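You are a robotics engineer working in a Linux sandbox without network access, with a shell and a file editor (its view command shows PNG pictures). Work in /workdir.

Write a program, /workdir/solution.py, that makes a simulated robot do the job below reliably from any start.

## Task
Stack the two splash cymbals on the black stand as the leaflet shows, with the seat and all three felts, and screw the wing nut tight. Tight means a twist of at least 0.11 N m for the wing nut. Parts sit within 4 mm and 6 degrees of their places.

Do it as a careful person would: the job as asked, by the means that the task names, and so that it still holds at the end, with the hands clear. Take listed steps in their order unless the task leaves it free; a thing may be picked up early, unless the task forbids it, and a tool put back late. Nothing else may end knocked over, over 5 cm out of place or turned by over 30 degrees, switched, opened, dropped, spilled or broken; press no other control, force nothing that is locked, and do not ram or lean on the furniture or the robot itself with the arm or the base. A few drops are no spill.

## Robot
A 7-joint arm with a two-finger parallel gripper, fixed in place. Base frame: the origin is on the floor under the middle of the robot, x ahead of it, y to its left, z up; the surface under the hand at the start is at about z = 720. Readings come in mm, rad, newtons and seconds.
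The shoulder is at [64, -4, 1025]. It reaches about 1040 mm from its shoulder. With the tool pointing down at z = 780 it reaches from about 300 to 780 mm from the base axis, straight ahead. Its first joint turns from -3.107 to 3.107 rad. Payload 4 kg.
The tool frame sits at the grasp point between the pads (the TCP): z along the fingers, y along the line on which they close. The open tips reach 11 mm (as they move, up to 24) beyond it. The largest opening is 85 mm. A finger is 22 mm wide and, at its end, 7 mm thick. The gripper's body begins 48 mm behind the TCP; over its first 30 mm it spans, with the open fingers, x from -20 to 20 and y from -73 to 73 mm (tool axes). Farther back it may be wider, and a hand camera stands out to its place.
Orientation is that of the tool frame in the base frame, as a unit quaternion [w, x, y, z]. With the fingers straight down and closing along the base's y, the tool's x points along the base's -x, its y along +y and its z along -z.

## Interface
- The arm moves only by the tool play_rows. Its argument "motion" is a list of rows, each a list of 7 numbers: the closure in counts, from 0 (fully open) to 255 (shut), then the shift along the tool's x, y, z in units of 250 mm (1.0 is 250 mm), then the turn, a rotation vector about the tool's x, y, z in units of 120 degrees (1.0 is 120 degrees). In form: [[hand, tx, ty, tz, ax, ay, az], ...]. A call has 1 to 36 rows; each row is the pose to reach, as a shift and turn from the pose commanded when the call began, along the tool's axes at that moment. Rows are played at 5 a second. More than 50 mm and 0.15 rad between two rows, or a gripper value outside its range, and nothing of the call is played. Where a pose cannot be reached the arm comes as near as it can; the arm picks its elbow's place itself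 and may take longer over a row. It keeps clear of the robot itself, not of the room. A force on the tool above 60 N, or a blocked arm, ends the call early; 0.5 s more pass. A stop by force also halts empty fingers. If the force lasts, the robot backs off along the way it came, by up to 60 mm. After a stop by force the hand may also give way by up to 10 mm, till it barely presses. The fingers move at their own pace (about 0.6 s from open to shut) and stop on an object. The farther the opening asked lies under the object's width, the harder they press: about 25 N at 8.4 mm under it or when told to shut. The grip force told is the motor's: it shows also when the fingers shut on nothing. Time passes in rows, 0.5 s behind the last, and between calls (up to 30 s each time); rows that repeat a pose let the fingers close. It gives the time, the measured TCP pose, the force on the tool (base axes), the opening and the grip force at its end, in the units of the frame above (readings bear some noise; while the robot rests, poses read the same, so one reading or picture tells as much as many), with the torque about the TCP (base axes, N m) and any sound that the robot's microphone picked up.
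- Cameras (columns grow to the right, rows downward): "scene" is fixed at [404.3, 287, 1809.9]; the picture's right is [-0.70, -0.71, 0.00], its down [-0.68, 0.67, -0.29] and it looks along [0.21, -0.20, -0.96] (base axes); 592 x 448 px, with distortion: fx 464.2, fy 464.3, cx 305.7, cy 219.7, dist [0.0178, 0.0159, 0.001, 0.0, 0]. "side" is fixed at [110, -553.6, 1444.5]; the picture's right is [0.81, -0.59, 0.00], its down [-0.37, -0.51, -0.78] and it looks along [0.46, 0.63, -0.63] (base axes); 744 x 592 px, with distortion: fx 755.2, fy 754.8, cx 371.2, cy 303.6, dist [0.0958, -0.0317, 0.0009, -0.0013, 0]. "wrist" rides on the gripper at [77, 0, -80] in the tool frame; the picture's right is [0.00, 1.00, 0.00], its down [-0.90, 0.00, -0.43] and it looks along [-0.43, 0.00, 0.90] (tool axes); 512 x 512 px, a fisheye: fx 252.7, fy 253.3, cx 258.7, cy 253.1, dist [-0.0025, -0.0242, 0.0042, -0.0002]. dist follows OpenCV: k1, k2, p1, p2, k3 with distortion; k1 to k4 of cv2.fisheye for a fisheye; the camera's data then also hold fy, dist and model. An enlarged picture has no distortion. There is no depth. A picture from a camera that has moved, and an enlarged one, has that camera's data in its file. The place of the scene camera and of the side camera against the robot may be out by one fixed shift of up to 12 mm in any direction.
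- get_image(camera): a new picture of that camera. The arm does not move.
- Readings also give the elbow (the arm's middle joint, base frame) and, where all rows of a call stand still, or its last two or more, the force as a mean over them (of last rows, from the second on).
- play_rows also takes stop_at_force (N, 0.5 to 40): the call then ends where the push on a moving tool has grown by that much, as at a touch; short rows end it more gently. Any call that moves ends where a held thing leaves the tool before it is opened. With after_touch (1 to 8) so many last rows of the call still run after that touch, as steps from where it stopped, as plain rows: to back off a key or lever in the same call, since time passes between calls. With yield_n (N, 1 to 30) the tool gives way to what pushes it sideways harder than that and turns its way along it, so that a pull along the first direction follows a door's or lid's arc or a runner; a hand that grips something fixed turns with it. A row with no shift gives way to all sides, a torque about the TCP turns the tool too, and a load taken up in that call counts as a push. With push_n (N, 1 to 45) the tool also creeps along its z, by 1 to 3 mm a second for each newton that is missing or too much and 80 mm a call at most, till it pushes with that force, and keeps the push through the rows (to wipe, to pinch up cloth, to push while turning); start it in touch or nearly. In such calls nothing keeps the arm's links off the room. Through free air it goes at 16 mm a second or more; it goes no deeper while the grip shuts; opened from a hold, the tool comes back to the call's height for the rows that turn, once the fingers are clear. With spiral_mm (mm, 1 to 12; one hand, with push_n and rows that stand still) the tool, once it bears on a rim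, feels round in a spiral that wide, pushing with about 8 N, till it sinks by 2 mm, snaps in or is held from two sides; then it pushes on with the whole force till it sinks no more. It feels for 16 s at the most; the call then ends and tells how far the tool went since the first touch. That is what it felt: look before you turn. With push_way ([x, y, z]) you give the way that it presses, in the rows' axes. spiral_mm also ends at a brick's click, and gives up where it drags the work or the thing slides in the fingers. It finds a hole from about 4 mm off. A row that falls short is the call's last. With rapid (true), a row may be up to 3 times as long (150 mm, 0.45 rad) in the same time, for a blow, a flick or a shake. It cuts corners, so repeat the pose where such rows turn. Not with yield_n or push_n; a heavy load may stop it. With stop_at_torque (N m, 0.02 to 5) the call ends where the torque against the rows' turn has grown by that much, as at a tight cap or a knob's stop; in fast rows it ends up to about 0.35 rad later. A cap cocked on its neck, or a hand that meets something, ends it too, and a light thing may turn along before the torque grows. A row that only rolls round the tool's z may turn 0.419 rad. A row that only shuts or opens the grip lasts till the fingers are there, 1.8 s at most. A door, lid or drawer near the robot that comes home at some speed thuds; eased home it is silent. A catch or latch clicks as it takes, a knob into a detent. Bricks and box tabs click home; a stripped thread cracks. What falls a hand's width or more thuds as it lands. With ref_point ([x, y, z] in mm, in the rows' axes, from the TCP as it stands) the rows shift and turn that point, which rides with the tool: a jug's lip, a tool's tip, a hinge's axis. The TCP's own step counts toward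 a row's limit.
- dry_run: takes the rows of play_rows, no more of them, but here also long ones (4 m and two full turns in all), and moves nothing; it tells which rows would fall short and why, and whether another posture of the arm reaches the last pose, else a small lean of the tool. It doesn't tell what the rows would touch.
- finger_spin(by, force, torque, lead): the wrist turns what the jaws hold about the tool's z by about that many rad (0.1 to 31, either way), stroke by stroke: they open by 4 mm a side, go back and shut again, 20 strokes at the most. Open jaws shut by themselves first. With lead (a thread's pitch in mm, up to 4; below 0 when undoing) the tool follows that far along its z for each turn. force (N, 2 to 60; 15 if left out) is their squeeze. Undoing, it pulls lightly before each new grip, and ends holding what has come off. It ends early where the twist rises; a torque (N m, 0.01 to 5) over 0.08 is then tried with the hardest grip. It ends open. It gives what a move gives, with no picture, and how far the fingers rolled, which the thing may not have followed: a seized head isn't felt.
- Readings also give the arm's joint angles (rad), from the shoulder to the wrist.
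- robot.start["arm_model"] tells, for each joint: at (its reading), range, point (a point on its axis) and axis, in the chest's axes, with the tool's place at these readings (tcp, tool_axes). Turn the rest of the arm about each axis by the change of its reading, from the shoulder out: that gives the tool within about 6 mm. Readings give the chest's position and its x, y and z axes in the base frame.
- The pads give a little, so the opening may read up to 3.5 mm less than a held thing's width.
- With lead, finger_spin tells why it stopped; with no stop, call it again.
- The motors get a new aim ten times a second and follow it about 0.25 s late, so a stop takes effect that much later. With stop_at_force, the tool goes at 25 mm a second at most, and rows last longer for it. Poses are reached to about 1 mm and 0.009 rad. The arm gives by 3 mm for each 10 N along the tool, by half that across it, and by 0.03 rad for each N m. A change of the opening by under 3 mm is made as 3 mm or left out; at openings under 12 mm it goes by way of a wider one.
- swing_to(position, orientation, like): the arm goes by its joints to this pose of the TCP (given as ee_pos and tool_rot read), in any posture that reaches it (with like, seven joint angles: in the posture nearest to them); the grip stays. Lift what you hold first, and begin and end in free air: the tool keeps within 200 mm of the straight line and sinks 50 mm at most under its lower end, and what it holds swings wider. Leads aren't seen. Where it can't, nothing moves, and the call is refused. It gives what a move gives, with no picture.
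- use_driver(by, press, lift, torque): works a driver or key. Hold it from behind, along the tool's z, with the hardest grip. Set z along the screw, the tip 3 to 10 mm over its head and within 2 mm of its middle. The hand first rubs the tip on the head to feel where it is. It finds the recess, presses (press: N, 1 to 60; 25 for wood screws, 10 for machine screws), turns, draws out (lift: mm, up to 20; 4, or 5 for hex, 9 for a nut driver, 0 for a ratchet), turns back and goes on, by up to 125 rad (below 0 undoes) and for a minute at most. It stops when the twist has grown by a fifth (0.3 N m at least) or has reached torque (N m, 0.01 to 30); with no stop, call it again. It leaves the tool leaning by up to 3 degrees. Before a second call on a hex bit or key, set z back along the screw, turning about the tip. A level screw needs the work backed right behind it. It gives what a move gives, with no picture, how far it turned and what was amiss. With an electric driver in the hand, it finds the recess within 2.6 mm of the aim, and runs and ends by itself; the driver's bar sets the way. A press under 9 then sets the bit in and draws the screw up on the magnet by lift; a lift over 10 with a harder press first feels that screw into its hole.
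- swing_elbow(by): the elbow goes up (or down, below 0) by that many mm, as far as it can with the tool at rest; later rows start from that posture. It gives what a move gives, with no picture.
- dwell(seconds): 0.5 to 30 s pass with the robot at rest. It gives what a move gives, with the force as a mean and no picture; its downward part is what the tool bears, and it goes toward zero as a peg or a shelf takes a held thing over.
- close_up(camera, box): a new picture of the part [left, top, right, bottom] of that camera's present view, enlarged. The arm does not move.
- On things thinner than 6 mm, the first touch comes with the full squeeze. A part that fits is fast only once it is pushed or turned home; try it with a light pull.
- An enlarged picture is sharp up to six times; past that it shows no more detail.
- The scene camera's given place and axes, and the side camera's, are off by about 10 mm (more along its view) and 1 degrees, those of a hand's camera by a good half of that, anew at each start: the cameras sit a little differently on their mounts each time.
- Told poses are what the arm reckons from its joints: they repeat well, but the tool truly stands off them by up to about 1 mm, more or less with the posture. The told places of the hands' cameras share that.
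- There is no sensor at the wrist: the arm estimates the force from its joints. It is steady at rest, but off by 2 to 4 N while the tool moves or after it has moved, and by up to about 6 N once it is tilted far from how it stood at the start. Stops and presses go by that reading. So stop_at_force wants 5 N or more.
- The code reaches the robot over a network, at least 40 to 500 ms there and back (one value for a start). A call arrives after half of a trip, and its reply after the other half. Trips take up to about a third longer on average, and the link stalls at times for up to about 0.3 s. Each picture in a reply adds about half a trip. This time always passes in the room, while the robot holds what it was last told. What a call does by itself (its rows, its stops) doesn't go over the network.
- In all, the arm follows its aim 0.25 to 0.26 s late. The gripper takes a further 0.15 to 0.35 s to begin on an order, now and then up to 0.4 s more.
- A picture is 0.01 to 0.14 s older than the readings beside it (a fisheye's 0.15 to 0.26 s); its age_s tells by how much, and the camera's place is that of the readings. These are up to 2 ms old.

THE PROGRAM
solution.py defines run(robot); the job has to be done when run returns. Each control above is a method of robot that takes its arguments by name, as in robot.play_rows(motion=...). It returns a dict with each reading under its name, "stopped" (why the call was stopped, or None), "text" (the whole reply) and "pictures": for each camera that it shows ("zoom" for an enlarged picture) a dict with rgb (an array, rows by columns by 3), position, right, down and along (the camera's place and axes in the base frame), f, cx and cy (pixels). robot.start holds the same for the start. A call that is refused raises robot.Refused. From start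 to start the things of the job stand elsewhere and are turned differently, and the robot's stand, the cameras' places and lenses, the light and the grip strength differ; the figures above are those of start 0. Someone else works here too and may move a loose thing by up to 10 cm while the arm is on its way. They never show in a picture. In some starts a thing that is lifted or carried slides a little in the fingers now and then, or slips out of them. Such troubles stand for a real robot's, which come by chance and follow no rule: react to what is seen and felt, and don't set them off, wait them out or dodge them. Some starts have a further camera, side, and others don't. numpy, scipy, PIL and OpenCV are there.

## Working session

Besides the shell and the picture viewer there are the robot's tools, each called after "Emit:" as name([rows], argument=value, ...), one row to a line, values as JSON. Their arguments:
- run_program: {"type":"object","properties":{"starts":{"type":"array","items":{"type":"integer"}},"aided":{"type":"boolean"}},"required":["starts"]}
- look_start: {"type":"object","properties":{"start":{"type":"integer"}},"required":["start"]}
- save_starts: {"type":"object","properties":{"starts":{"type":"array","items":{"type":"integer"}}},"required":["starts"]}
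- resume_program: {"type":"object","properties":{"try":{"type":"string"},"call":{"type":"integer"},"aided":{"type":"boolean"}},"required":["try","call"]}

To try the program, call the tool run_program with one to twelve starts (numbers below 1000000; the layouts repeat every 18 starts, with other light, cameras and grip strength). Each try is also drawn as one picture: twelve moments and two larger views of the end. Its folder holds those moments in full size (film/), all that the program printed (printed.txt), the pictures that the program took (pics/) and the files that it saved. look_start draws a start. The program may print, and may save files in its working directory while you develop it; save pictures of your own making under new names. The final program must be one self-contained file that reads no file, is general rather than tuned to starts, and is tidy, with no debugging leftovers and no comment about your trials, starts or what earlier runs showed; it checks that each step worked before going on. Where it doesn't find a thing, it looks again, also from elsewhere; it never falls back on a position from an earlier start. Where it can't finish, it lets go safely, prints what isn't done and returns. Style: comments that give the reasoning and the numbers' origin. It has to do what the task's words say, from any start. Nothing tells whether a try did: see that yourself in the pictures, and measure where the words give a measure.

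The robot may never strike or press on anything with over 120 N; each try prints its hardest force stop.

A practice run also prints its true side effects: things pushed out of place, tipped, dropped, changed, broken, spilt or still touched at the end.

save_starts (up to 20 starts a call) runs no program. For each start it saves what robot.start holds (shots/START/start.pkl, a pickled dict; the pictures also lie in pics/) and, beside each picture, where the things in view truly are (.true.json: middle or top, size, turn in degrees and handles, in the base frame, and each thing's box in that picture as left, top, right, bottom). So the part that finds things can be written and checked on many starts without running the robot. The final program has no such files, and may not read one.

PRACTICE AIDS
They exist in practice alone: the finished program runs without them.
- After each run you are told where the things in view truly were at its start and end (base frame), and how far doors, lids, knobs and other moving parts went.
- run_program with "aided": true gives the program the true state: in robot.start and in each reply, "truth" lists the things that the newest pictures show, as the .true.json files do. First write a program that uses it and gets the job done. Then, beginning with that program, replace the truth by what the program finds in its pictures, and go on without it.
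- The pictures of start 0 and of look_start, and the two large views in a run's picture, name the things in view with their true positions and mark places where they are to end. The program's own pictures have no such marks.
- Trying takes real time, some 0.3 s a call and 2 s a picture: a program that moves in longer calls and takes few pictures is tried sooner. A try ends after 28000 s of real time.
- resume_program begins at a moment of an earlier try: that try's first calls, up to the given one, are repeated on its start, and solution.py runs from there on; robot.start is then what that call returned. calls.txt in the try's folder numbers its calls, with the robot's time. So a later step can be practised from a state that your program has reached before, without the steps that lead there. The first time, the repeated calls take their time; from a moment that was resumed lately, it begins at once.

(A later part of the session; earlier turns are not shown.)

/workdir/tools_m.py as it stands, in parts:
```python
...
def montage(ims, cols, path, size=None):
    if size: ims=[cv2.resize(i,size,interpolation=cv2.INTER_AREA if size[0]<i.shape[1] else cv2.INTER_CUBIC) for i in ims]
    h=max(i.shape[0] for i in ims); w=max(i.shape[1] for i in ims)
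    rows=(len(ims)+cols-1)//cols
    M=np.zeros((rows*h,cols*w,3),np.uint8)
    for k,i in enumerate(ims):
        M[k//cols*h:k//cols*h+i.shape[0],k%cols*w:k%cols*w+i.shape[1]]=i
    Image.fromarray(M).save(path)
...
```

```bash
cd /workdir && sed -n 1,330p src/g_job.py
```

```text
# ---------------------------------------------------------------- the job

TRAVEL = ROD_TOP + 65.0         # a TCP height at which a held seat still passes over the rod
# From the first pose the hand camera looks straight down on the whole table; the next two
# are a half turn apart, which shows how the camera is mounted.  The rest look behind things.
OVERLOOK = Pose([400, 0, 1060], from_above(0, 25))
MOUNT_LOOKS = (Pose([520, -60, 940], from_above(90)), Pose([520, 60, 940], from_above(-90)))
FAR_LOOKS = (Pose([660, -180, 1020], from_above(-15, 25)), Pose([620, 220, 1020], from_above(20, 25)),
             Pose([360, -200, 1000], from_above(-35, 15)), Pose([360, 200, 1000], from_above(35, 15)))
BOW = 7.3                       # slope of a cymbal near its rim


@dataclass
class Grip:
    thing: Thing
    pose: Pose
    lean: float
    room: float


def way_up(pose):
    """How far back along the fingers the travelling height lies."""
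    return (TRAVEL - pose.position[2]) / -pose.axes[2, 2]


def plan_grip(bench, thing):
    """The most upright grip on a small part that leaves room for the hand, or None."""
    part = thing.part
    hand, tight = hand_points(part.opening), []
    # The nut's wings have to stay between the jaws; they have 36 degrees of play there.
    yaws = ([(thing.wings + off + half, off) for off in (0, -12, 12, -24, 24) for half in (0, 180)]
            if part is NUT else [(yaw, 0) for yaw in range(0, 360, 10)])
    for lean in (0, 15, 25, 35, 45, 52):
        # The grip's middle lies 6 mm up the pads; a leaning finger's corner reaches lower.
        height = part.tips + 11 * np.sin(np.radians(lean)) + 6 * np.cos(np.radians(lean))
        options = []
        for (yaw, off), roll in product(yaws, (180, 0) if lean else (180,)):
            pose = Pose(thing.fit.point(height), from_above(yaw, lean, roll)).back(tip_reach(part.width) - 6)
            path = [pose.back(d) for d in np.linspace(0, way_up(pose), 14)]
            if joint_margin(path) > 0:
                carried = part_points(part, Fit(pose.inside(thing.fit.foot), pose.axes[2]))
                room = min(bench.room(path, hand, thing), bench.room(path[1:], carried, thing) + 3)
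                merit = min(room, 15) - abs(posture([pose])[0, 6]) - abs(off) / 8
                options.append((merit, Grip(thing, pose, lean, room)))
        roomy = [option for option in options if option[1].room > 7]
        if roomy:
            return max(roomy, key=lambda option: option[0])[1]
        tight += [grip for _, grip in options if grip.room > 2.5]
    return max(tight, key=lambda grip: grip.room - grip.lean / 15, default=None)


class Job:
    def __init__(self, robot):
        self.arm = Arm(robot)
        self.eyes = Eyes(robot, self.arm)
        self.bench = Bench(self.eyes)
        self.load = None        # the thing in the jaws, with its fit in the tool frame
        self.pinched = None     # the pose in which the last cymbal was taken

    # ------------------------------------------------------------ getting about

    def held(self):
        """The load's fit in the base frame."""
        return Fit(self.arm.pose.outside(self.load.fit.foot), self.arm.pose.axes @ self.load.fit.axis)

    def hold(self, part, fit):
        pose = self.arm.pose
        self.load = Thing(part, Fit(pose.inside(fit.foot), fit.axis @ pose.axes))

    def travel(self, goal):
        """Go to a pose above the things, by a detour where the direct way is blocked."""
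        arm, bench = self.arm, self.bench
        if arm.aim.is_near(goal, 60, 20):
            return None if arm.aim.is_near(goal, 3, 1) else arm.move(goal)
        body = hand_points(arm.width)
        if self.load:
            body = np.concatenate([body, part_points(self.load.part, self.load.fit)])
        needed = min(15, bench.room([arm.pose], body) - 2, bench.room([goal], body) - 2)
        middle = tool_pose((arm.reply["joint angles"] + posture([goal])[0]) / 2)
        detours = [[middle.moved([-pull, 0, rise])] for pull in (0, 70, 140, 210) for rise in (0, 70)]
        for stops in [[], *detours, [OVERLOOK]]:
            path = swing_path(arm.reply["joint angles"], *posture([*stops, goal]))
            if joint_margin([*stops, goal]) > -0.1 and bench.room(path, body) > needed:
                if all(arm.swing(stop) for stop in [*stops, goal]):
                    return None
        raise Trouble("no free way for the hand")

    def overlook(self):
        self.travel(OVERLOOK)
        if self.arm.opening < 85:
            self.arm.grip(85)
        self.bench.update(self.eyes.wide())

    def prepare(self):
        """Look the table over and learn how the hand camera is mounted."""
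        self.travel(OVERLOOK)
        views = [self.eyes.wide()]
        self.bench.update(views[0])
        for pose in MOUNT_LOOKS:
            self.travel(pose)
            views.append(self.eyes.wide())
        self.eyes.mount["wrist"] = calibrate([view.picture for view in views])
        self.bench = Bench(self.eyes)
        self.bench.update(View(views[-1].picture, self.eyes.mount["wrist"]))

    def lacking(self):
        """The parts that are neither on the stack nor known to be on the table."""
        bench = self.bench
        missing = [part for part in ORDER if len(bench.every(part)) + bench.stack.count(part) < ORDER.count(part)]
        return missing + [STAND] * (bench.stand is None)

    def survey(self):
        """Look the table over, and from other places too for as long as something is not found."""
        self.overlook()
        for pose in FAR_LOOKS:
            if self.lacking() and self.bench.room([pose], hand_points(85)) > 20:
                self.travel(pose)
                self.bench.update(self.eyes.wide())
        if self.bench.stand is None:
            raise Trouble("the stand is not in sight")

    # ------------------------------------------------------------ the small parts

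    def sight(self, thing, search):
        """Find a small part afresh near where it was."""
        view = self.eyes.close(thing.fit.point(15), thing.part.radius + search + 8)
        fit = find(view, thing.part.rings, thing.fit, search)
        if fit.support < 0.45 or is_red(view, fit) != (thing.part is FELT):
            self.bench.things.remove(thing)
            raise Trouble(f"the {thing.part.name} is no longer where it was")
        shift, thing.fit = fit.foot - thing.fit.foot, fit
        if thing.part is NUT:
            thing.wings = wing_bearing(view, fit)
        return shift

    def pick(self, grip):
        thing, pose, arm = grip.thing, grip.pose, self.arm
        part, wings = thing.part, thing.wings
        self.travel(pose.back(way_up(pose)))
        arm.move(pose.back(55), opening=part.opening)
        shift = self.sight(thing, 14)
        if np.linalg.norm(shift) > 6 or abs(wrap(thing.wings - wings, 180)) > 14:
            raise Trouble(f"the {part.name} has moved")
        pose = pose.moved(shift)
        arm.move(pose.back(32))
        if arm.feel(pose, 8):
            raise Trouble(f"the fingers met something beside the {part.name}")
        if np.linalg.norm(self.sight(thing, 6)) > 3.5:
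            raise Trouble(f"the {part.name} has moved")
        arm.grip(0)
        if not 0.6 * part.width < arm.width < part.width + 3:       # a felt squashes to 0.7
            raise Trouble(f"the jaws missed the {part.name}")
        self.bench.things.remove(thing)
        self.hold(part, thing.fit)
        self.load.fit.foot[1] = 0.0         # the jaws have centred it
        arm.move(pose.back(12), pose.back(way_up(pose)), pace=30)

    def holding_pose(self, foot, yaw):
        """The pose that has the load upright with its foot at a place, and the tool turned to a yaw."""
        axis = self.held().axis
        axes = rotvec(np.cross(axis, UP) / max(np.sinc(np.arccos(min(axis[2], 1)) / np.pi), 0.1)) @ self.arm.pose.axes
        axes = rot("z", yaw - bearing(np.cross(axes[:, 1], -UP))) @ axes
        return Pose(foot - axes @ self.load.fit.foot, axes)

    def plan_yaw(self, foot, rise, wrist=0.0):
        """The yaw with most room for bringing the load down to a place, near a wrist angle (rad)."""
        body, options = hand_points(self.load.part.opening), []
        for yaw in range(0, 360, 10):
            pose = self.holding_pose(foot, yaw)
            path = [pose.moved(z * UP) for z in np.linspace(0, rise, 6)]
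            if joint_margin(path) > 0:
                wide = body[body[:, 2] < -20]       # the finger tips are meant to come close
                options.append((min(self.bench.room(path, wide), 20) - 4 * abs(posture([pose])[0, 6] - wrist), yaw))
        if not options:
            raise Trouble("the place is out of reach")
        return max(options)[1]

    def put_down(self):
        """Stand the load on a free spot of the table."""
        part, arm = self.load.part, self.arm
        spot = self.bench.free_spot(at(arm.pose.position, TABLE))
        pose = self.holding_pose(spot, self.plan_yaw(spot, 150))
        self.travel(pose.back(way_up(pose)))
        arm.move(pose.moved(15 * UP))
        arm.feel(pose.moved(0.3 * UP))
        self.let_go(part.opening)
        arm.move(arm.aim.back(way_up(arm.aim)))

    def let_go(self, opening):
        self.load = None
        self.arm.grip(opening)

    def awkward(self):
        """The parts that would be hard to get at once the large cymbal overhangs the table."""
        if LARGE in self.bench.stack:
            return []
        later = copy(self.bench)
        later.stack = list(ORDER[:-1])
        later.things = [thing for thing in later.things if thing.part is not LARGE]
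        return [thing for thing in later.every(FELT) + later.every(NUT) if gap(thing.fit.foot, later.stand) < 260
                for grip in [plan_grip(later, thing)] if not grip or grip.room < 7]

    def take(self, part):
        """Get one such part into an upright grip; one that needs a leaning grip is first moved."""
        for _ in range(3):
            grips = [grip for thing in self.bench.every(part) for grip in [plan_grip(self.bench, thing)] if grip]
            if not grips:
                raise Trouble(f"no {part.name} is in sight and in reach")
            # Taking the one closest to the robot first clears the way to the cymbals.
            urgent = self.awkward() if len(grips) > 1 else []
            grip = min(grips, key=lambda grip: (grip.thing not in urgent, grip.lean, grip.pose.position[0]))
            self.pick(grip)
            if grip.lean == 0:
                return
            self.put_down()
            self.overlook()
        raise Trouble(f"the {part.name} can't be taken upright")

    def gather(self):
        """Bring the awkward parts out into the open."""
        for _ in range(3):
            grip = next(filter(None, (plan_grip(self.bench, thing) for thing in self.awkward())), None)
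            if not grip:
                return
            self.pick(grip)
            self.put_down()
            self.overlook()

    def find_rod(self, view, search=10.0, part=None):
        """The rod's tip, found by way of the uppermost part or of one that should lie on that."""
        stack = self.bench.stack
        z = self.bench.level() if part else self.bench.level(len(stack) - 1) if stack else TABLE
        part = part or (stack[-1] if stack else STAND)
        below = find(view, part.rings, Fit(at(self.bench.stand, z)), search, tilt=0.01 if part is STAND else 3.0)
        return find(view, ROD_TIP, Fit(at(below.foot, ROD_TOP)), 2.5), below

    def line_up(self, yaw):
        """Hover over the rod and measure it and the load in one picture.  Gives the rod's tip."""
        part, arm = self.load.part, self.arm
        for _ in range(3):
            # With 50 mm between them the hand camera sees the tip past the load.
            self.travel(self.holding_pose(at(self.bench.stand, ROD_TOP + 50), yaw))
            expected = self.held()
            view = self.eyes.close([expected.point(part.solids[-1][2]), expected.foot,
                                    at(self.bench.stand, self.bench.level())], 28)
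            tip, below = self.find_rod(view)
            if tip.support < 0.4 or below.support < 0.25:
                raise Trouble("the rod is not where it was")
            self.bench.stand = at(tip.foot, TABLE)
            squash = (arm.width - 0.5) / part.width if part is FELT else 1.0
            fit = find(view.unsquashed(arm.pose, squash), part.rings, expected, 8, tilt=6.0, height=1.5)
            if fit.support < 0.4:
                raise Trouble(f"the {part.name} is not in the fingers as it was")
            self.hold(part, fit)
            self.load.fit.foot[1] *= squash
            if fit.tilt < 3:
                return tip.foot
        raise Trouble(f"the {part.name} won't stay upright")

    def thread(self, part):
        """Put the held seat, felt or nut over the rod."""
        arm = self.arm
        # A squashed felt does not pass the seat's sleeve; it drops home once it is let go there.
        # The nut slides 5.5 mm down the rod till its thread stops it.
        end = {SEAT: self.bench.level() + 0.5, FELT: SLEEVE_TOP + 1, NUT: ROD_TOP - 8}[part]
        # The nut starts with the wrist wound back, so that it gets most of a turn in one go.
        yaw = self.plan_yaw(at(self.bench.stand, end), ROD_TOP + 50 - end, 2.6 if part is NUT else 0.0)
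        tip = self.line_up(yaw)
        over = Pose(tip - arm.pose.axes @ self.load.fit.foot, arm.pose.axes) if self.held().tilt < 1.5 \
            else self.holding_pose(tip, yaw)
        arm.move(over.moved(6 * UP))
        if arm.feel(over.moved((end - ROD_TOP) * UP)) and self.held().foot[2] > ROD_TOP - 3:
            arm.play([arm.aim] * 2, push_n=8, spiral_mm=4)
            if self.held().foot[2] > ROD_TOP - 3.5:
                raise Trouble(f"the {part.name} does not go onto the rod")
            if self.held().foot[2] > end + 2:
                arm.feel(arm.aim.moved((end - self.held().foot[2]) * UP))
        if part is NUT:
            self.turn(self.held().foot, np.degrees(posture([arm.aim])[0, 6] + 2.6), push_n=5)
        self.let_go(60 if part is NUT else part.opening)
        arm.move(arm.aim.lifted(TRAVEL))

    # ------------------------------------------------------------ the cymbals

    @staticmethod
    def pinch(part, foot, yaw, tilt, flip):
        """The pose that holds a cymbal by its rim, the near side raised by a tilt, and the cymbal's fit."""
        lean = rot("z", yaw) @ rot("y", tilt)
        rim = foot + lean @ [-part.radius, 0, part.rings[0][1] - 0.5]
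        # The pads reach 19 mm in from the rim.
        return Pose(rim, from_aside(yaw, tilt - BOW, flip)).back(tip_reach(0) - 19), Fit(foot, lean[:, 2])

    def plan_cymbal(self, thing):
        """From which side to take a cymbal and from which to lay it on, as (take, its fit, lay, opening).

        The rim is too close to the table for a level hand, so the jaws close with the hand a
        little high: the lower finger tips the cymbal about the far edge of its rest's column."""
        part, bench = thing.part, self.bench
        tilt, laying = (12.0, 8.0) if part is LARGE else (15.0, 9.5)
        takes, lays = [], []
        for yaw in range(-100, 101, 5):
            for flip in (1, -1):
                pivot = thing.fit.foot + 16 * rot("z", yaw)[:, 0]
                foot = pivot - 16 * (rot("z", yaw) @ rot("y", tilt))[:, 0]
                pose, fit = self.pinch(part, foot, yaw, tilt, flip)
                opening = 2 * (pose.position[2] - thing.fit.point(part.rings[0][1])[2] + 6.5)
                path = [pose.back(45).lifted(z) for z in np.linspace(1000, pose.position[2] + 30, 6)]
                path += [pose.back(d) for d in (45, 30, 15, 0)] + [pose.lifted(z) for z in (850, 900, 940)]
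                margin = joint_margin(path)
                if margin > 0:
                    room = bench.room(path, hand_points(opening), thing)
                    takes.append((min(room, 25) + 40 * min(margin, 0.25), room, yaw, flip, pose, fit, opening))
                lay = self.pinch(part, at(bench.stand, bench.level() + 4), yaw, laying, flip)[0]
                path = [lay.lifted(z) for z in (930, 890, 860)] + [lay, lay.back(22)]
                path += [lay.back(45).lifted(z) for z in np.linspace(lay.position[2], 1000, 5)]
                margin = joint_margin(path)
                if margin > 0:
                    hand = hand_points(14)
                    room = bench.room(path, hand[hand[:, 2] < -30], thing)
                    lays.append((min(room, 25) + 40 * min(margin, 0.25), room, yaw, flip, lay))
        pairs = [(take[0] + lay[0] - 0.05 * abs(take[2] - lay[2]), take, lay)
                 for take in takes for lay in lays if take[3] == lay[3] and min(take[1], lay[1]) > 6]
        for _, take, lay in sorted(pairs, key=lambda pair: -pair[0])[:40]:
            swings = swing_path(*posture([lay[4].back(45).lifted(1000), OVERLOOK, take[4].back(45).lifted(1000)]))
            carry = take[4].lifted(940).steps(lay[4].lifted(930))
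            if bench.room(swings, hand_points(85)) > 10 and joint_margin(carry) > -0.05:
                return take[4], take[5], lay[4], take[6]
        return None
```

```bash
cd /workdir && sed -n 331,580p src/g_job.py; cat dev_tail.py; cat sl.sh lg.sh devlib.py t8.py x_nut.py
```

```text
    def aim_scene_camera(self):
        """Correct the scene camera so that it sees the rod's tip where the hand camera did."""
        self.eyes.mount["scene"] = np.zeros(6)
        view = self.eyes.close(at(self.bench.stand, self.bench.level()), 70, "scene")
        tip, below = self.find_rod(view, 45)
        if below.support < 0.4:
            raise Trouble("the stand is not where it was")
        seen = tip if tip.support > 0.4 else below
        self.eyes.mount["scene"][:3] = at(self.bench.stand - seen.foot, 0) @ view.axes

    def see_cymbal(self, part, guess, search):
        """The scene camera has a cymbal in full view; the hand camera sees a held one edge-on."""
        view = self.eyes.close(guess.point(-15), part.radius + search + 8, "scene")
        return find(view, part.rings, guess, search, tilt=6.0), view

    def lift_cymbal(self, part):
        """Take a cymbal off its rest.  Gives the pose in which to lay it on."""
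        arm, bench = self.arm, self.bench
        if not bench.every(part):
            raise Trouble(f"the {part.name} is not on its rest")
        thing = bench.every(part)[0]

        def look():
            return find(self.eyes.close(thing.fit.point(-15), part.radius + 15), part.rings, thing.fit, 6, tilt=2.0)

        self.travel(OVERLOOK)
        thing.fit = look()
        plan = self.plan_cymbal(thing)
        if not plan:
            raise Trouble(f"no room to take the {part.name}")
        take, fit, lay, opening = plan
        self.travel(take.back(45).lifted(1000))
        arm.move(take.back(45).lifted(890), opening=opening)
        there = look()
        self.aim_scene_camera()
        before = self.see_cymbal(part, thing.fit, 20)[0]
        if there.support < 0.4 or gap(there.foot, thing.fit.foot) > 8:
            raise Trouble(f"the {part.name} has moved")
        arm.move(take.back(45))
        if arm.feel(take, 8, 8):
            raise Trouble(f"the fingers met something at the {part.name}")
        if before.support > 0.6 and gap(self.see_cymbal(part, before, 10)[0].foot, before.foot) > 3:
            raise Trouble(f"the {part.name} has moved")
        arm.play([arm.aim] * 11, np.r_[np.linspace(opening, 0, 8), 0, 0, 0])
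        if not 0.6 < arm.width < 5:
            raise Trouble(f"the jaws missed the {part.name}")
        bench.things.remove(thing)
        self.hold(part, fit)
        self.pinched = take
        arm.move(take.moved(24 * UP), pace=6)
        arm.move(take.lifted(940), pace=20)
        return lay

    def see_held_cymbal(self):
        """Measure how the cymbal sits in the jaws; it sags and may slide.  Unseen, it is taken as it was."""
        part, pose = self.load.part, self.arm.pose
        fit, view = self.see_cymbal(part, self.held(), 22)
        if fit.support > 0.45:
            # One picture gives no height, but the rim has to pass between the pads.
            rim = ring_points(fit, part.radius - 10, part.rings[0][1] + 0.8)[0]
            pinched = pose.inside(rim[np.linalg.norm(rim - pose.position, axis=1).argmin()])
            fit.foot = view.slide(fit.foot, fit.foot[2] - pinched[1] * pose.axes[2, 1])
            self.hold(part, fit)

    def centre_cymbal(self, z):
        """Bring the cymbal's hole to a height on the rod's axis; it has 1.25 mm of play on the sleeve."""
        for _ in range(4):
            miss = at(self.bench.stand, z) - self.held().foot
            if np.hypot(*miss[:2]) < 1.2 and abs(miss[2]) < 3:
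                return
            self.arm.feel(self.arm.aim.moved(miss))
            self.see_held_cymbal()

    def lay_cymbal(self, lay):
        arm = self.arm
        arm.move(lay.lifted(930), pace=30)
        self.see_held_cymbal()
        self.centre_cymbal(ROD_TOP + 8)
        for _ in range(3):
            self.centre_cymbal(ROD_TOP - 10)
            arm.feel(arm.aim.moved((self.bench.level() + 4 - self.held().foot[2]) * UP), pace=4)
            self.see_held_cymbal()
            if self.held().foot[2] < SLEEVE_TOP - 2:
                break
        self.leave_cymbal()

    def leave_cymbal(self):
        """The rim sinks onto the lower finger, and slides off it as the hand backs out."""
        self.let_go(max(14, self.arm.opening))
        self.arm.move(self.arm.aim.back(45), pace=6)
        self.arm.move(self.arm.aim.lifted(1000))

    # ------------------------------------------------------------ the wing nut

    def turn(self, centre, degrees, lead=0.0, **limits):
        """Turn the hand clockwise about the rod, 8 degrees a row."""
        start = self.arm.aim
        turns = np.linspace(0, degrees, int(abs(degrees) / 8) + 2)[1:]
        return self.arm.play([Pose(centre + rot("z", -a) @ (start.position - centre) - lead * a / 360 * UP,
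                                   rot("z", -a) @ start.axes) for a in turns], **limits)

    def find_nut(self):
        """The nut on the rod and its wings, at whichever height down to its seat it fits best."""
        stand, seat = self.bench.stand, self.bench.level(len(ORDER) - 1)
        view = self.eyes.close(at(stand, seat + 17), 38)
        fits = [find(view, NUT.rings, Fit(at(stand, z)), 4, height=3.0) for z in (seat + 1, seat + 6, seat + 11)]
        nut = max(fits, key=lambda fit: fit.support)
        if nut.support < 0.55 or gap(nut.foot, stand) > 6:
            return None
        return Thing(NUT, nut, wing_bearing(view, nut))

    def screw_down(self):
        """Half turns with the jaws on the nut's body, till it no longer follows them.

        The pads slip on the round body at 0.3 to 0.5 N m, well over the 0.11 asked for, and so
        they keep the last turn from straining the thread or dragging the stand round."""
        arm, bench = self.arm, self.bench
        seat = bench.level(len(ORDER) - 1)
        ahead = bearing(bench.stand - SHOULDER)

        def wind_back(nut):
            """Roll the open hand as far back as the wrist allows, with the wings between the jaws."""
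            start, goal = wrap(bearing(arm.aim.axes[:, 0]) - ahead), wrap(nut.wings - ahead - 60, 180) + 60
            place = at(nut.fit.foot, max(nut.fit.foot[2], seat) + 5 + tip_reach(NUT.width))
            count = int(abs(goal - start) / 8) + 2
            arm.play([Pose(place, from_above(ahead + yaw)) for yaw in [*np.linspace(start, goal, count), goal]], 70)
            return goal

        self.travel(Pose(at(bench.stand, TRAVEL), from_above(ahead)))
        arm.grip(70)
        if arm.feel(arm.aim.lifted(ROD_TOP + 24)):
            raise Trouble("the fingers met something beside the wing nut")
        for _ in range(30):
            nut = self.find_nut()
            if not nut:
                raise Trouble("the wing nut is not on the rod")
            stroke = wind_back(nut) + 90
            # Seen from the two ends of a stroke, the camera's errors cancel.
            again = self.find_nut() or nut
            centre = (nut.fit.foot + again.fit.foot) / 2
            bench.stand = at(centre, TABLE)
            arm.move(Pose(at(centre, arm.aim.position[2]), arm.aim.axes))
            arm.grip(0)
            tight = False
            if abs(arm.width - NUT.width) < 4:
                # A first small turn takes up the joints' friction, which would read as a twist.
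                before = arm.twist
                self.turn(centre, 7)
                # Until the thread has surely taken, the nut is pressed down instead of followed.
                press = {"push_n": 5} if centre[2] > ROD_TOP - 8 else {"lead": PITCH}
                tight = arm.twist - before > 0.25 or self.turn(centre, stroke - 7, stop_at_torque=0.22, **press)
            twist = arm.twist
            arm.grip(70)
            if tight and twist - arm.twist > 0.18 and centre[2] < seat + 3:
                arm.move(arm.aim.lifted(TRAVEL))
                return
        raise Trouble("the wing nut does not get tight")

    # ------------------------------------------------------------ the whole

    def is_on(self, part):
        """Whether the next part lies in its place.  A felt that has caught on the sleeve is freed."""
        arm, bench = self.arm, self.bench
        ahead = bearing(bench.stand - SHOULDER)
        if part in CYMBALS:
            self.travel(OVERLOOK)
        elif np.linalg.norm(arm.pose.position - at(bench.stand, TRAVEL)) > 15:
            self.travel(Pose(at(bench.stand, TRAVEL), from_above(ahead)))
        if part is NUT:
            return self.find_nut() is not None
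        for turn in (0, 90, 45, None):
            view = self.eyes.close([at(bench.stand, bench.level()), at(bench.stand, ROD_TOP)], part.radius + 14)
            tip, fit = self.find_rod(view, part=part)
            if (fit.support > 0.55 and fit.tilt < 10 and tip.support > 0.35 and gap(tip.foot, fit.foot) < 2.5
                    and (part is not FELT or is_red(view, fit))):
                return True
            heights = np.arange(bench.level(), SLEEVE_TOP + 5, 4)
            if turn is None or part is not FELT or not any(is_red(view, Fit(at(bench.stand, z))) for z in heights):
                return False
            # Closing the jaws round it centres it, and it drops as they open.
            pose = Pose(at(bench.stand, SLEEVE_TOP + tip_reach(FELT.width)), from_above(ahead + turn))
            self.travel(pose.lifted(TRAVEL))
            arm.grip(60)
            arm.feel(pose)
            arm.grip(0)
            arm.grip(60)
            arm.move(pose.lifted(TRAVEL))

    def withdraw(self):
        """Get the hand out and up, with anything that it still holds put down."""
        arm = self.arm
        if self.load:
            arm.grip(0)
            if arm.width < 0.6:
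                self.load = None
        if arm.pose.axes[2, 2] > -0.5:
            if self.load:
                arm.move(arm.aim.lifted(940), self.pinched.lifted(940), self.pinched.moved(30 * UP), pace=20)
                arm.feel(self.pinched)
            self.leave_cymbal()
            return
        if not self.load and arm.width > arm.opening + 3:
            arm.grip(min(arm.width + 14, 85))
        arm.move(arm.aim.back(max(way_up(arm.aim), 0)))
        if self.load:
            self.put_down()

    def add(self, part):
        """Put the next part on the stack, in as many tries as it takes, up to six."""
        for _ in range(6):
            try:
                self.survey()
                if part is LARGE:
                    self.gather()
                if part in CYMBALS:
                    self.lay_cymbal(self.lift_cymbal(part))
                else:
                    self.take(part)
                    self.thread(part)
            except Trouble as trouble:
                print(f"With the {part.name}: {trouble}.  Looking again.")
                self.withdraw()
                self.overlook()
                if part not in self.lacking() or self.bench.stand is None:
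                    continue
            if self.is_on(part):
                self.bench.stack.append(part)
                return
        raise Trouble(f"the {part.name} could not be put on")


def run(robot):
    job = Job(robot)
    try:
        job.prepare()
        for part in ORDER:
            job.add(part)
        job.screw_down()
        job.travel(OVERLOOK)
        print("The stack is complete and the wing nut is tight.")
    except (Trouble, robot.Refused) as trouble:
        left = [part.name for part in ORDER[len(job.bench.stack):]]
        print(f"Stopped: {trouble}.  Not on the stand: {', '.join(left) or 'nothing'}.  The wing nut is not tight.")
        job.withdraw()


# ================= development logging (not part of the program)
import sys as _sys, pickle as _pk, time as _tm, traceback as _tb
from PIL import Image as _Im
np.set_printoptions(precision=1, suppress=True, linewidth=200)
_L=open('log.txt','w'); _S={'truth':{}, 'n':0, 't':0, 'last':None, 'job':None}
def _log(*a): print('%6.1f'%_S['t'],*a,file=_L,flush=True)
def _who(k=2):
    f=_sys._getframe(k); out=[]
    while f and len(out)<3:
        n=f.f_code.co_name
        if n not in('play','read','<listcomp>','w','<lambda>','_wrap','call'): out.append(n)
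        f=f.f_back
    return '<'.join(out)
def _truth(rep):
    T=rep.get('truth')
    if not T: return
    seen=_S['truth']
    for t in T:
        if 'rest' in t['name']: continue
        key=(t['name'],tuple(t['centre']),t.get('tilt'))
        if key not in seen:
            seen[key]=1; _log('      TRUE',t['name'],t['centre'],'tilt',t.get('tilt'),'yaw',t.get('yaw'),t.get('foot_top_z'))
    _S['last']=T
class _Rob:
    def __init__(s,r): s._r=r; s.start=r.start; s.Refused=r.Refused; s.k=0
    def __getattr__(s,n):
        f=getattr(s._r,n)
        def call(**kw):
            s.k+=1
            try: rep=f(**kw)
            except s.Refused as e: _log('REFUSED',n,e); raise
            _S['t']=rep.get('t',_S['t'])
            if n in('get_image','close_up'):
                _S['pic']=s.k
                _log('#%d'%s.k,n,kw.get('camera'),kw.get('box',''),_who())
            else:
                ex={k:v for k,v in kw.items() if k not in('motion','position','orientation','like')}
                _log('#%d'%s.k,_who(),len(kw.get('motion',[])),ex or '','p',rep['ee_pos'],'F',rep['contact_force'],'Tz',rep['torque'][2],'w',rep['gripper_width'],rep['gripper_force'],'q3/7',rep['joint angles'][2],rep['joint angles'][6],('STOP '+rep['stopped']) if rep['stopped'] else '')
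                if any(w in rep['text'] for w in('thud','crack','click','sound','heard')) or 'spiral_mm' in kw: _log('      TEXT',rep['text'][-400:].replace('\n',' | '))
            _truth(rep)
            return rep
        return call
_find=find
def _save(view,rings,fit,tag):
    im=view.colours.astype(np.uint8).copy()
    for r,h,seen in rings:
        P,Sp=ring_points(fit,r,h,36)
        if seen!=WHOLE: P=P[(Sp*(view.position-P)).sum(1)>0]
        for u in view.project(P):
            if np.abs(u).max()<1e4: cv2.circle(im,(int(round(u[0])),int(round(u[1]))),1,(0,255,255),-1)
    _S['n']+=1; _Im.fromarray(im).save('f%03d_%s.jpg'%(_S['n'],tag),quality=85)
    _DATA.append(dict(n=_S['n'],pic=_S.get('pic'),tag=tag,rings=rings,picture={k:v for k,v in view.picture.items() if k!='rgb'},foot=fit.foot,axis=fit.axis,support=fit.support,pos=view.position,axes=view.axes,truth=_S['last'],tool=(_S['job'].arm.pose.position,_S['job'].arm.pose.axes)))
_DATA=[]
def _name(rings):
    for p in (STAND,SEAT,FELT,NUT,LARGE,SMALL):
        if rings[0]==p.rings[0]: return p.name.split()[-1 if p is NUT else 0]
    return 'tip'
def find(view,rings,guess,search,**k):
    F=_find(view,rings,guess,search,**k); w=_who(); tag=_name(rings)
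    if 'find_nut' in w: return F
    _save(view,rings,F,w.split('<')[0]+'_'+tag); _DATA[-1].update(guess=(guess.foot,guess.axis),search=search,k=k)
    _log('   FIND f%03d'%_S['n'],w,tag,F.foot,'d',F.foot-guess.foot,'tilt %.1f sup %.2f'%(F.tilt,F.support)); return F
def _wrap(cls,name,show):
    f=getattr(cls,name)
    def w(self,*a,**k):
        t0=_tm.process_time(); r=f(self,*a,**k); show(self,a,r,_tm.process_time()-t0); return r
    setattr(cls,name,w)
_wrap(Bench,'update',lambda s,a,r,dt:_log('   BENCH',s.stand,[(t.part.name.split()[0],t.fit.foot[:2].round().tolist(),t.wings) for t in s.things],'cpu %.1f'%dt))
_pg=plan_grip
def plan_grip(b,t):
    r=_pg(b,t); _log('   GRIP',t.part.name,t.fit.foot,r and (r.lean,round(r.room),posture([r.pose])[0])); return r
_wrap(Job,'plan_cymbal',lambda s,a,r,dt:_log('   CYMBAL',r and (bearing(r[0].axes[:,2]),bearing(r[2].axes[:,2]),r[3],posture([r[0],r[2]]).tolist()),'cpu %.1f'%dt))
_wrap(Job,'see_held_cymbal',lambda s,a,r,dt:_log('   HELD',s.held().foot,'tilt %.1f'%s.held().tilt,'rod',s.bench.stand[:2]))
_wrap(Job,'is_on',lambda s,a,r,dt:_log('   IS_ON',a[0].name,r))
def _fn(s,a,r,dt): _log('   NUT',r and (r.fit.foot,round(r.fit.support,2),r.wings))
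_wrap(Job,'find_nut',_fn)
_init=Job.__init__
def _ji(s,r): _S['job']=s; _init(s,r)
Job.__init__=_ji
_print=print
def print(*a,**k):
    _print(*a,**k)
    if 'file' not in k: _log('PRINT',*a)
_run=run
def run(robot):
    try: _run(_Rob(robot))
    except BaseException:
        _log(_tb.format_exc()); _print(_tb.format_exc()[-600:])
    finally:
        j=_S['job']; _log('MOUNT',j.eyes.mount); _pk.dump((_DATA,j.eyes.mount),open('data.pkl','wb'))
        b=j.bench; _Im.fromarray(np.stack([b.bare*120,(b.to_wall<1)*255,(b.to_edge>0)*90+b.seen*90],-1).astype(np.uint8)).save('map.png')
#!/bin/bash
# compact log filter
grep -v "close_up\|get_image" | sed -E 's/; the commanded pose is now the measured one//; s/, / /g; s/  */ /g; s/splash cymbal //; s/<add//; s/<run//; s/<screw_down//; s/\{[^}]*\}//; s/STOP stopped in row/STOP/; s/array//; s/<<genexpr>//; s/: the force.*/ F/; s/: the torq.*/ T/; s/ rod .*//' | cut -c1-${W:-140}
#!/bin/bash
# lg.sh run from to [pattern-to-drop]
awk -v a=$2 -v b=$3 '$1+0>=a && $1+0<=b' /workdir/runs/$1/log.txt | grep -v "close_up\|get_image" | grep -v "${4:-XXXX}" | sed 's/; the commanded pose is now the measured one//; s/, / /g; s/  */ /g; s/cymbal //g; s/splash //' | cut -c1-${W:-190}
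import json, pickle, glob, numpy as np, cv2, sys, time
from PIL import Image
from tools_m import montage
np.set_printoptions(precision=2, suppress=True, linewidth=170)
def load(path):
    d=json.load(open(path+'.json')); d['rgb']=np.array(Image.open(path+'.png'))[...,:3]
    for k in ('position','right','down','along'): d[k]=np.array(d[k])
    return d
def build(*names):
    g={}
    files=sorted(glob.glob('/workdir/src/*.py'))
    exec(compile(''.join(open(f).read() for f in files),'main','exec'),g); return g
S13=[20,21,22,23,25,26,29,30,31,32,34,35]
def wrists(s): return [load(f[:-4]) for f in sorted(glob.glob(f'/workdir/runs/013_start{s}/pics/*_wrist.png'))]
def truth13(s): return pickle.load(open(f'/workdir/runs/013_start{s}/truth.pkl','rb'))
def overlay(g,view,items,scale=1,box=None):
    im=cv2.resize(view.colours.astype(np.uint8),None,fx=scale,fy=scale,interpolation=cv2.INTER_CUBIC).copy()
    for rings,fit in items:
        for r,h,seen in rings:
            P,S=g['ring_points'](fit,r,h,48)
            f=(S*(view.position-P)).sum(1)
            if seen==g['NEAR']: P=P[f>0]
            if seen==g['FAR']: P=P[f<0]
            for u in (view.project(P)+.5)*scale-.5:
                if np.abs(u).max()<1e4: cv2.circle(im,(int(round(u[0])),int(round(u[1]))),1,(0,255,255),-1)
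    return im
from devlib import *
g=build(); globals().update(g)
def pics(run):
    return sorted(glob.glob(f'runs/{run}/pics/*_zoom.png'))
def views(run):
    D,M=pickle.load(open(f'runs/{run}/data.pkl','rb')); P=[load(f[:-4]) for f in pics(run)]
    for d in D:
        best=None
        for p in P:
            e=np.linalg.norm(p['position']-d['pos'])+300*np.linalg.norm(p['along']-d['axes'][:,2])
            if e<45:
                v=View(p); v.position=d['pos']; v.axes=d['axes']
                try: F=fit_rings([v],d['rings'],Fit(d['foot'],d['axis']),0.7,0.01)
                except Exception: continue
                e=e/200+abs(F.support-d['support'])
                if best is None or e<best[0]: best=(e,v)
        if best: yield d,best[1]
if __name__=='__main__':
  for s in (36,40,43):
    for d,v in views(f'014_start{s}'):
        if d['tag'].startswith(('see_cymbal','find_stand','carry_cymbal','aim')) or (d['tag'].startswith('find_rod') and v.position[2]>1500):
            k=dict(d['k']); 
            if d['tag'].startswith('see'): k['tilt']=6
            F=find(v,d['rings'],Fit(*d['guess']),d['search'],**k)
            nm={'large':'large','small':'small','stand':'cymbal stand','tip':'cymbal stand'}.get(d['tag'].split('_')[-1],'cymbal stand')
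            T=[t for t in d['truth'] or [] if t['name'].startswith(nm)]
            print(s,d['n'],d['tag'],'old',d['foot'].round(1),'%.2f'%d['support'],'new',F.foot.round(1),'%.1f %.2f'%(F.tilt,F.support),T and (T[0]['centre'],T[0]['tilt']))

def run(robot):
    r=_Rob(robot); arm=Arm(r); arm.opening=0
    def tr():
        t=[t for t in arm.reply['truth'] if t['name']=='wing nut'][0]
        print(arm.reply['t'],arm.pose.position,arm.width,arm.reply['gripper_force'],t['centre'],t['tilt'],t['foot_top_z'])
    r.close_up(camera='wrist',box=[170,230,346,406])
    try:
        for k in range(9):
            arm.play([arm.aim.back(10),arm.aim.back(20)]); tr()
            if k%2: r.close_up(camera='wrist',box=[170,230,346,406])
        r.dwell(seconds=5)
        arm.play([arm.aim]); tr()
    except Trouble as t: print(t); tr()
```

```bash
cd /workdir && ls runs | tail -20; for s in 49 51 52; do echo == $s; grep -n "TRUE wing nut\|PRINT\|left the tool" runs/016_start$s/log.txt | ./sl.sh | tail -12; done; cat tools_m.py
```

```text
013_start34
013_start35
014_start36
014_start38
014_start40
014_start43
015_start36
016_start44
016_start45
016_start46
016_start47
016_start48
016_start49
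016_start50
016_start51
016_start52
016_start53
016_start54
016_start55
017_start51
== 49
9: 7.5 TRUE wing nut [610.0 88.0 732.0] tilt 0 yaw -63.0 [720.0 745.0]
371: 296.9 TRUE wing nut [610.0 88.0 733.0] tilt 0 yaw -63.0 [720.0 745.0]
373: 299.5 TRUE wing nut [510.0 174.0 920.0] tilt 0 yaw -63.0 [908.0 933.0]
374: 302.4 #182 swing<travel 0 p [440.0 139.4 903.4] F [-0.6 -0.1 0.6] Tz -0.08 w 0.0 26.3 q3/7 0.005 0.731 STOP the held thing left the too
375: 302.4 TEXT 0.737 -0.191] | contact_force: [-0.6 -0.1 0.6] | torque: [0.31 0.08 -0.08] | gripper_width: 0.0 | gripper_force: 26.3 | join
376: 302.4 TRUE wing nut [492.0 151.0 731.0] tilt 90 yaw -45.0 [719.0 744.0]
377: 302.4 PRINT With the wing nut: the held thing left the tool. Looking again.
526: 439.9 PRINT Stopped: the wing nut is not on the rod. Not on the stand: nothing. The wing nut is not tight.
== 51
417: 332.6 TRUE wing nut [690.0 89.0 747.0] tilt 1 yaw 120.0 [735.0 760.0]
419: 333.8 TRUE wing nut [690.0 89.0 733.0] tilt 1 yaw 120.0 [721.0 746.0]
421: 335.3 TRUE wing nut [690.0 89.0 732.0] tilt 0 yaw 120.0 [720.0 745.0]
441: 356.1 TRUE wing nut [687.0 88.0 733.0] tilt 1 yaw 123.0 [720.0 745.0]
442: 357.4 #225 move<pick<take 8 p [687.0 88.3 839.9] F [0.8 1.4 -0.6] Tz 0.04 w 0.0 24.3 q3/7 0.009 -1.393 STOP 4: the held thing left the 
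443: 357.4 TRUE wing nut [686.0 85.0 732.0] tilt 0 yaw 115.0 [720.0 745.0]
444: 357.4 PRINT With the wing nut: stopped in row 4: the held thing left the tool. Looking again.
469: 379.4 TRUE wing nut [686.0 85.0 733.0] tilt 0 yaw 115.0 [720.0 745.0]
470: 380.7 #242 move<pick<take 8 p [686.1 84.3 863.8] F [0.9 1.6 -0.6] Tz 0.05 w 0.0 24.1 q3/7 -0.026 1.468 STOP 5: the held thing left the 
471: 380.7 TRUE wing nut [646.0 77.0 731.0] tilt 90 yaw 157.0 [712.0 750.0]
472: 380.7 PRINT With the wing nut: stopped in row 5: the held thing left the tool. Looking again.
648: 557.1 PRINT Stopped: the arm fell short of its pose. Not on the stand: nothing. The wing nut is not tight.
== 52
397: 305.4 TRUE wing nut [801.0 -84.0 919.0] tilt 1 yaw 128.0 [906.0 932.0]
399: 312.8 TRUE wing nut [648.0 -167.0 919.0] tilt 1 yaw -130.0 [907.0 932.0]
401: 314.6 TRUE wing nut [680.0 -129.0 747.0] tilt 1 yaw -130.0 [735.0 760.0]
403: 315.9 TRUE wing nut [681.0 -129.0 733.0] tilt 1 yaw -130.0 [721.0 746.0]
405: 317.5 TRUE wing nut [681.0 -129.0 732.0] tilt 0 yaw -130.0 [720.0 745.0]
425: 338.8 TRUE wing nut [681.0 -129.0 733.0] tilt 0 yaw -130.0 [720.0 745.0]
426: 340.7 #203 move<pick<take 8 p [680.1 -129.6 906.9] F [-1.6 0.8 0.8] Tz 0.16 w 0.0 34.8 q3/7 -0.012 1.288 STOP 7: the held thing left th
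427: 340.7 TEXT 0.16] | gripper_width: 0.0 | gripper_force: 34.8 | joint angles: [-0.215 0.89 -0.012 0.915 0.007 1.333 1.288] | elbow: [378.
428: 340.7 TRUE wing nut [589.0 -51.0 731.0] tilt 90 yaw -160.0 [712.0 750.0]
429: 340.7 PRINT With the wing nut: stopped in row 7: the held thing left the tool. Looking again.
431: 341.9 TRUE wing nut [588.0 -51.0 731.0] tilt 90 yaw -160.0 [713.0 750.0]
459: 359.0 PRINT Stopped: the wing nut is not on the rod. Not on the stand: nothing. The wing nut is not tight.
import pickle, json, numpy as np, cv2
from PIL import Image
def montage(ims, cols, path, size=None):
    if size: ims=[cv2.resize(i,size,interpolation=cv2.INTER_AREA if size[0]<i.shape[1] else cv2.INTER_CUBIC) for i in ims]
    h=max(i.shape[0] for i in ims); w=max(i.shape[1] for i in ims)
    rows=(len(ims)+cols-1)//cols
    M=np.zeros((rows*h,cols*w,3),np.uint8)
    for k,i in enumerate(ims):
        M[k//cols*h:k//cols*h+i.shape[0],k%cols*w:k%cols*w+i.shape[1]]=i
    Image.fromarray(M).save(path)
def show(run,names,cols=4,size=(440,440),out='tmp/a.png'):
    def L(n):
        i=np.array(Image.open(f'runs/{run}/{n}.png'))[...,:3]; h,w=i.shape[:2]; m=min(h,w)
        return i[(h-m)//2:(h-m)//2+m,(w-m)//2:(w-m)//2+m]
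    montage([L(n) for n in names],cols,out,size)
```

```bash
cd /workdir && ls runs/016_start51 | head -5; ls runs/016_start51 | tail -22; ls runs/016_start51/pics | grep png | tail -12; ls runs/016_start49 | grep "^f" | tail -12;  ls runs/016_start52 | grep "^f" | tail -12
```

```text
calls.txt
data.pkl
f001_find_stand_stand.jpg
f002_find_grey_parts_seat.jpg
f003_find_grey_parts_nut.jpg
f079_find_grey_parts_nut.jpg
f080_find_stand_large.jpg
f081_sight_nut.jpg
f082_sight_nut.jpg
f083_find_stand_large.jpg
f084_find_grey_parts_nut.jpg
f085_sight_nut.jpg
f086_sight_nut.jpg
f087_find_stand_large.jpg
f088_find_grey_parts_nut.jpg
f089_find_stand_large.jpg
f090_sight_nut.jpg
f091_sight_nut.jpg
f092_find_stand_large.jpg
f093_find_grey_parts_nut.jpg
film
film.png
log.txt
map.png
pics
printed.txt
solution.py
375_zoom.png
380_zoom.png
382_zoom.png
386_zoom.png
388_zoom.png
392_zoom.png
394_zoom.png
398_zoom.png
401_zoom.png
405_zoom.png
407_zoom.png
412_zoom.png
f077_find_stand_large.jpg
f078_sight_nut.jpg
f079_sight_nut.jpg
f080_find_stand_large.jpg
f081_find_grey_parts_nut.jpg
f082_find_grey_parts_nut.jpg
f083_find_grey_parts_nut.jpg
f084_find_grey_parts_nut.jpg
f085_find_grey_parts_nut.jpg
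f086_find_grey_parts_nut.jpg
film
film.png
f089_find_grey_parts_nut.jpg
f090_sight_nut.jpg
f091_sight_nut.jpg
f092_find_stand_large.jpg
f093_find_grey_parts_nut.jpg
f094_find_grey_parts_nut.jpg
f095_find_grey_parts_nut.jpg
f096_find_grey_parts_nut.jpg
f097_find_grey_parts_nut.jpg
f098_find_grey_parts_nut.jpg
film
film.png
```

```bash
cd /workdir && python3 -c "
from tools_m import *
import glob
fs=['runs/016_start49/f081_find_grey_parts_nut.jpg','runs/016_start49/f082_find_grey_parts_nut.jpg','runs/016_start51/f093_find_grey_parts_nut.jpg','runs/016_start52/f093_find_grey_parts_nut.jpg','runs/016_start52/f094_find_grey_parts_nut.jpg','runs/016_start52/f091_sight_nut.jpg','runs/016_start51/f090_sight_nut.jpg','runs/016_start49/f083_find_grey_parts_nut.jpg']
montage([np.array(Image.open(f)) for f in fs],4,'tmp/a.png',(400,400))"; cat runs/017_start51/printed.txt | head -30
```

```text
380.4 [685.8  85.2 767.3] 21.6 0.5 [686.0, 84.0, 753.0] 0 [740.0, 765.0]
stopped in row 2: the held thing left the tool; the commanded pose is now the measured one
381.1 [685.8  85.7 778.1] 0.0 24.3 [686.0, 84.0, 732.0] 0 [720.0, 745.0]
```

View /workdir/tmp/a.png

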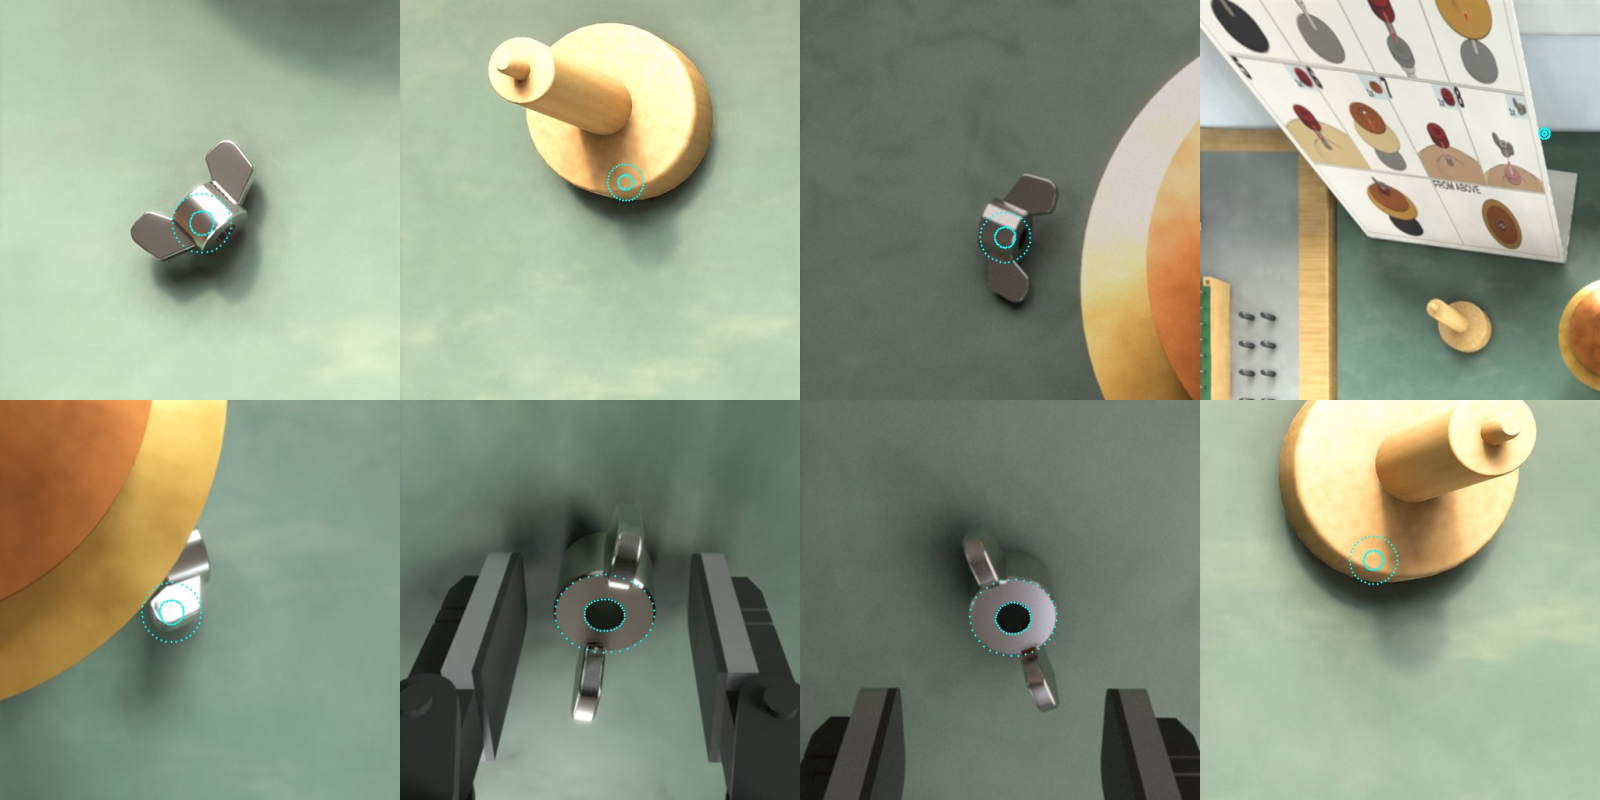

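```bash
cd /workdir && for s in 45 46 48 50 54; do echo == $s; grep "turn<screw\|grip<screw\|NUT" runs/016_start$s/log.txt | tail -7 | sed -E 's/p \[[^]]*\] F \[[^]]*\]//; s/q3\/7 [-0-9.]+ //' | W=110 ./sl.sh; done
```

```text
== 45
 739.7 #408 turn 14  Tz -0.01 w 22.1 38.2 -0.141 STOP 6 T
 741.6 #409 grip 3 Tz -0.09 w 70.3 0.1 -0.136 
 741.6 NUT (([711.8 23.9 854. ]) 0.97 30.0)
 744.1 NUT (([715.8 26.1 858.3]) 0.96 30.0)
 747.4 #414 grip 3 Tz 0.1 w 22.1 38.0 0.457 
 748.2 #415 turn 1 Tz 0.45 w 22.1 38.1 0.353 
 750.3 #416 grip 3 Tz 0.24 w 70.3 0.0 0.344 
== 46
 588.6 #299 turn 22  Tz 0.04 w 22.1 38.7 1.042 STOP 4 T
 590.6 #300 grip 3 Tz 0.02 w 70.1 0.0 1.044 
 590.6 NUT (([693.9 -8.7 853.9]) 0.95 70.0)
 592.3 NUT (([693.9 -8.4 854.3]) 0.96 70.0)
 595.6 #305 grip 3 Tz -0.11 w 22.1 39.0 1.126 
 596.5 #306 turn 1 Tz 0.18 w 22.1 38.9 1.019 
 599.2 #307 grip 3 Tz -0.07 w 70.3 0.2 1.019 
== 48
 663.3 #370 turn 16  Tz 0.11 w 22.0 42.0 0.443 STOP 2 T
 665.6 #371 grip 3 Tz 0.1 w 70.3 0.1 0.443 
 665.6 NUT (([541.2 70. 854.4]) 0.94 44.0)
 667.5 NUT (([541.3 70.1 854.5]) 0.93 46.0)
 671.1 #376 grip 3 Tz 0.04 w 22.0 41.9 0.501 
 672.1 #377 turn 1 Tz 0.32 w 22.0 41.4 0.408 
 673.9 #378 grip 3 Tz 0.12 w 70.3 0.0 0.401 
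== 50
 770.8 #383 turn 1 Tz 0.27 w 21.6 38.3 -0.187 
 773.0 #384 grip 3 Tz 0.14 w 70.0 0.0 -0.192 
 773.0 NUT (([683.5 17.8 857.4]) 0.98 176.0)
 775.2 NUT (([682.4 18.2 855.9]) 0.98 176.0)
 779.4 #389 grip 3 Tz -0.04 w 22.0 38.5 -0.084 
 780.6 #390 turn 1 Tz 0.24 w 22.0 39.0 -0.188 
 782.6 #391 grip 3 Tz 0.03 w 70.4 0.1 -0.19 
== 54
 700.8 #356 turn 11  Tz 0.16 w 22.1 39.2 -0.325 STOP 4 T
 703.0 #357 grip 3 Tz 0.21 w 70.0 0.1 -0.326 
 703.0 NUT (([693.3 78.4 854.4]) 0.95 12.0)
 705.5 NUT (([694.8 78.8 855. ]) 0.96 10.0)
 709.7 #362 grip 3 Tz 0.14 w 22.1 38.9 0.075 
 710.7 #363 turn 1 Tz 0.46 w 22.1 39.1 -0.026 
 712.6 #364 grip 3 Tz 0.11 w 70.0 0.0 -0.035 
```

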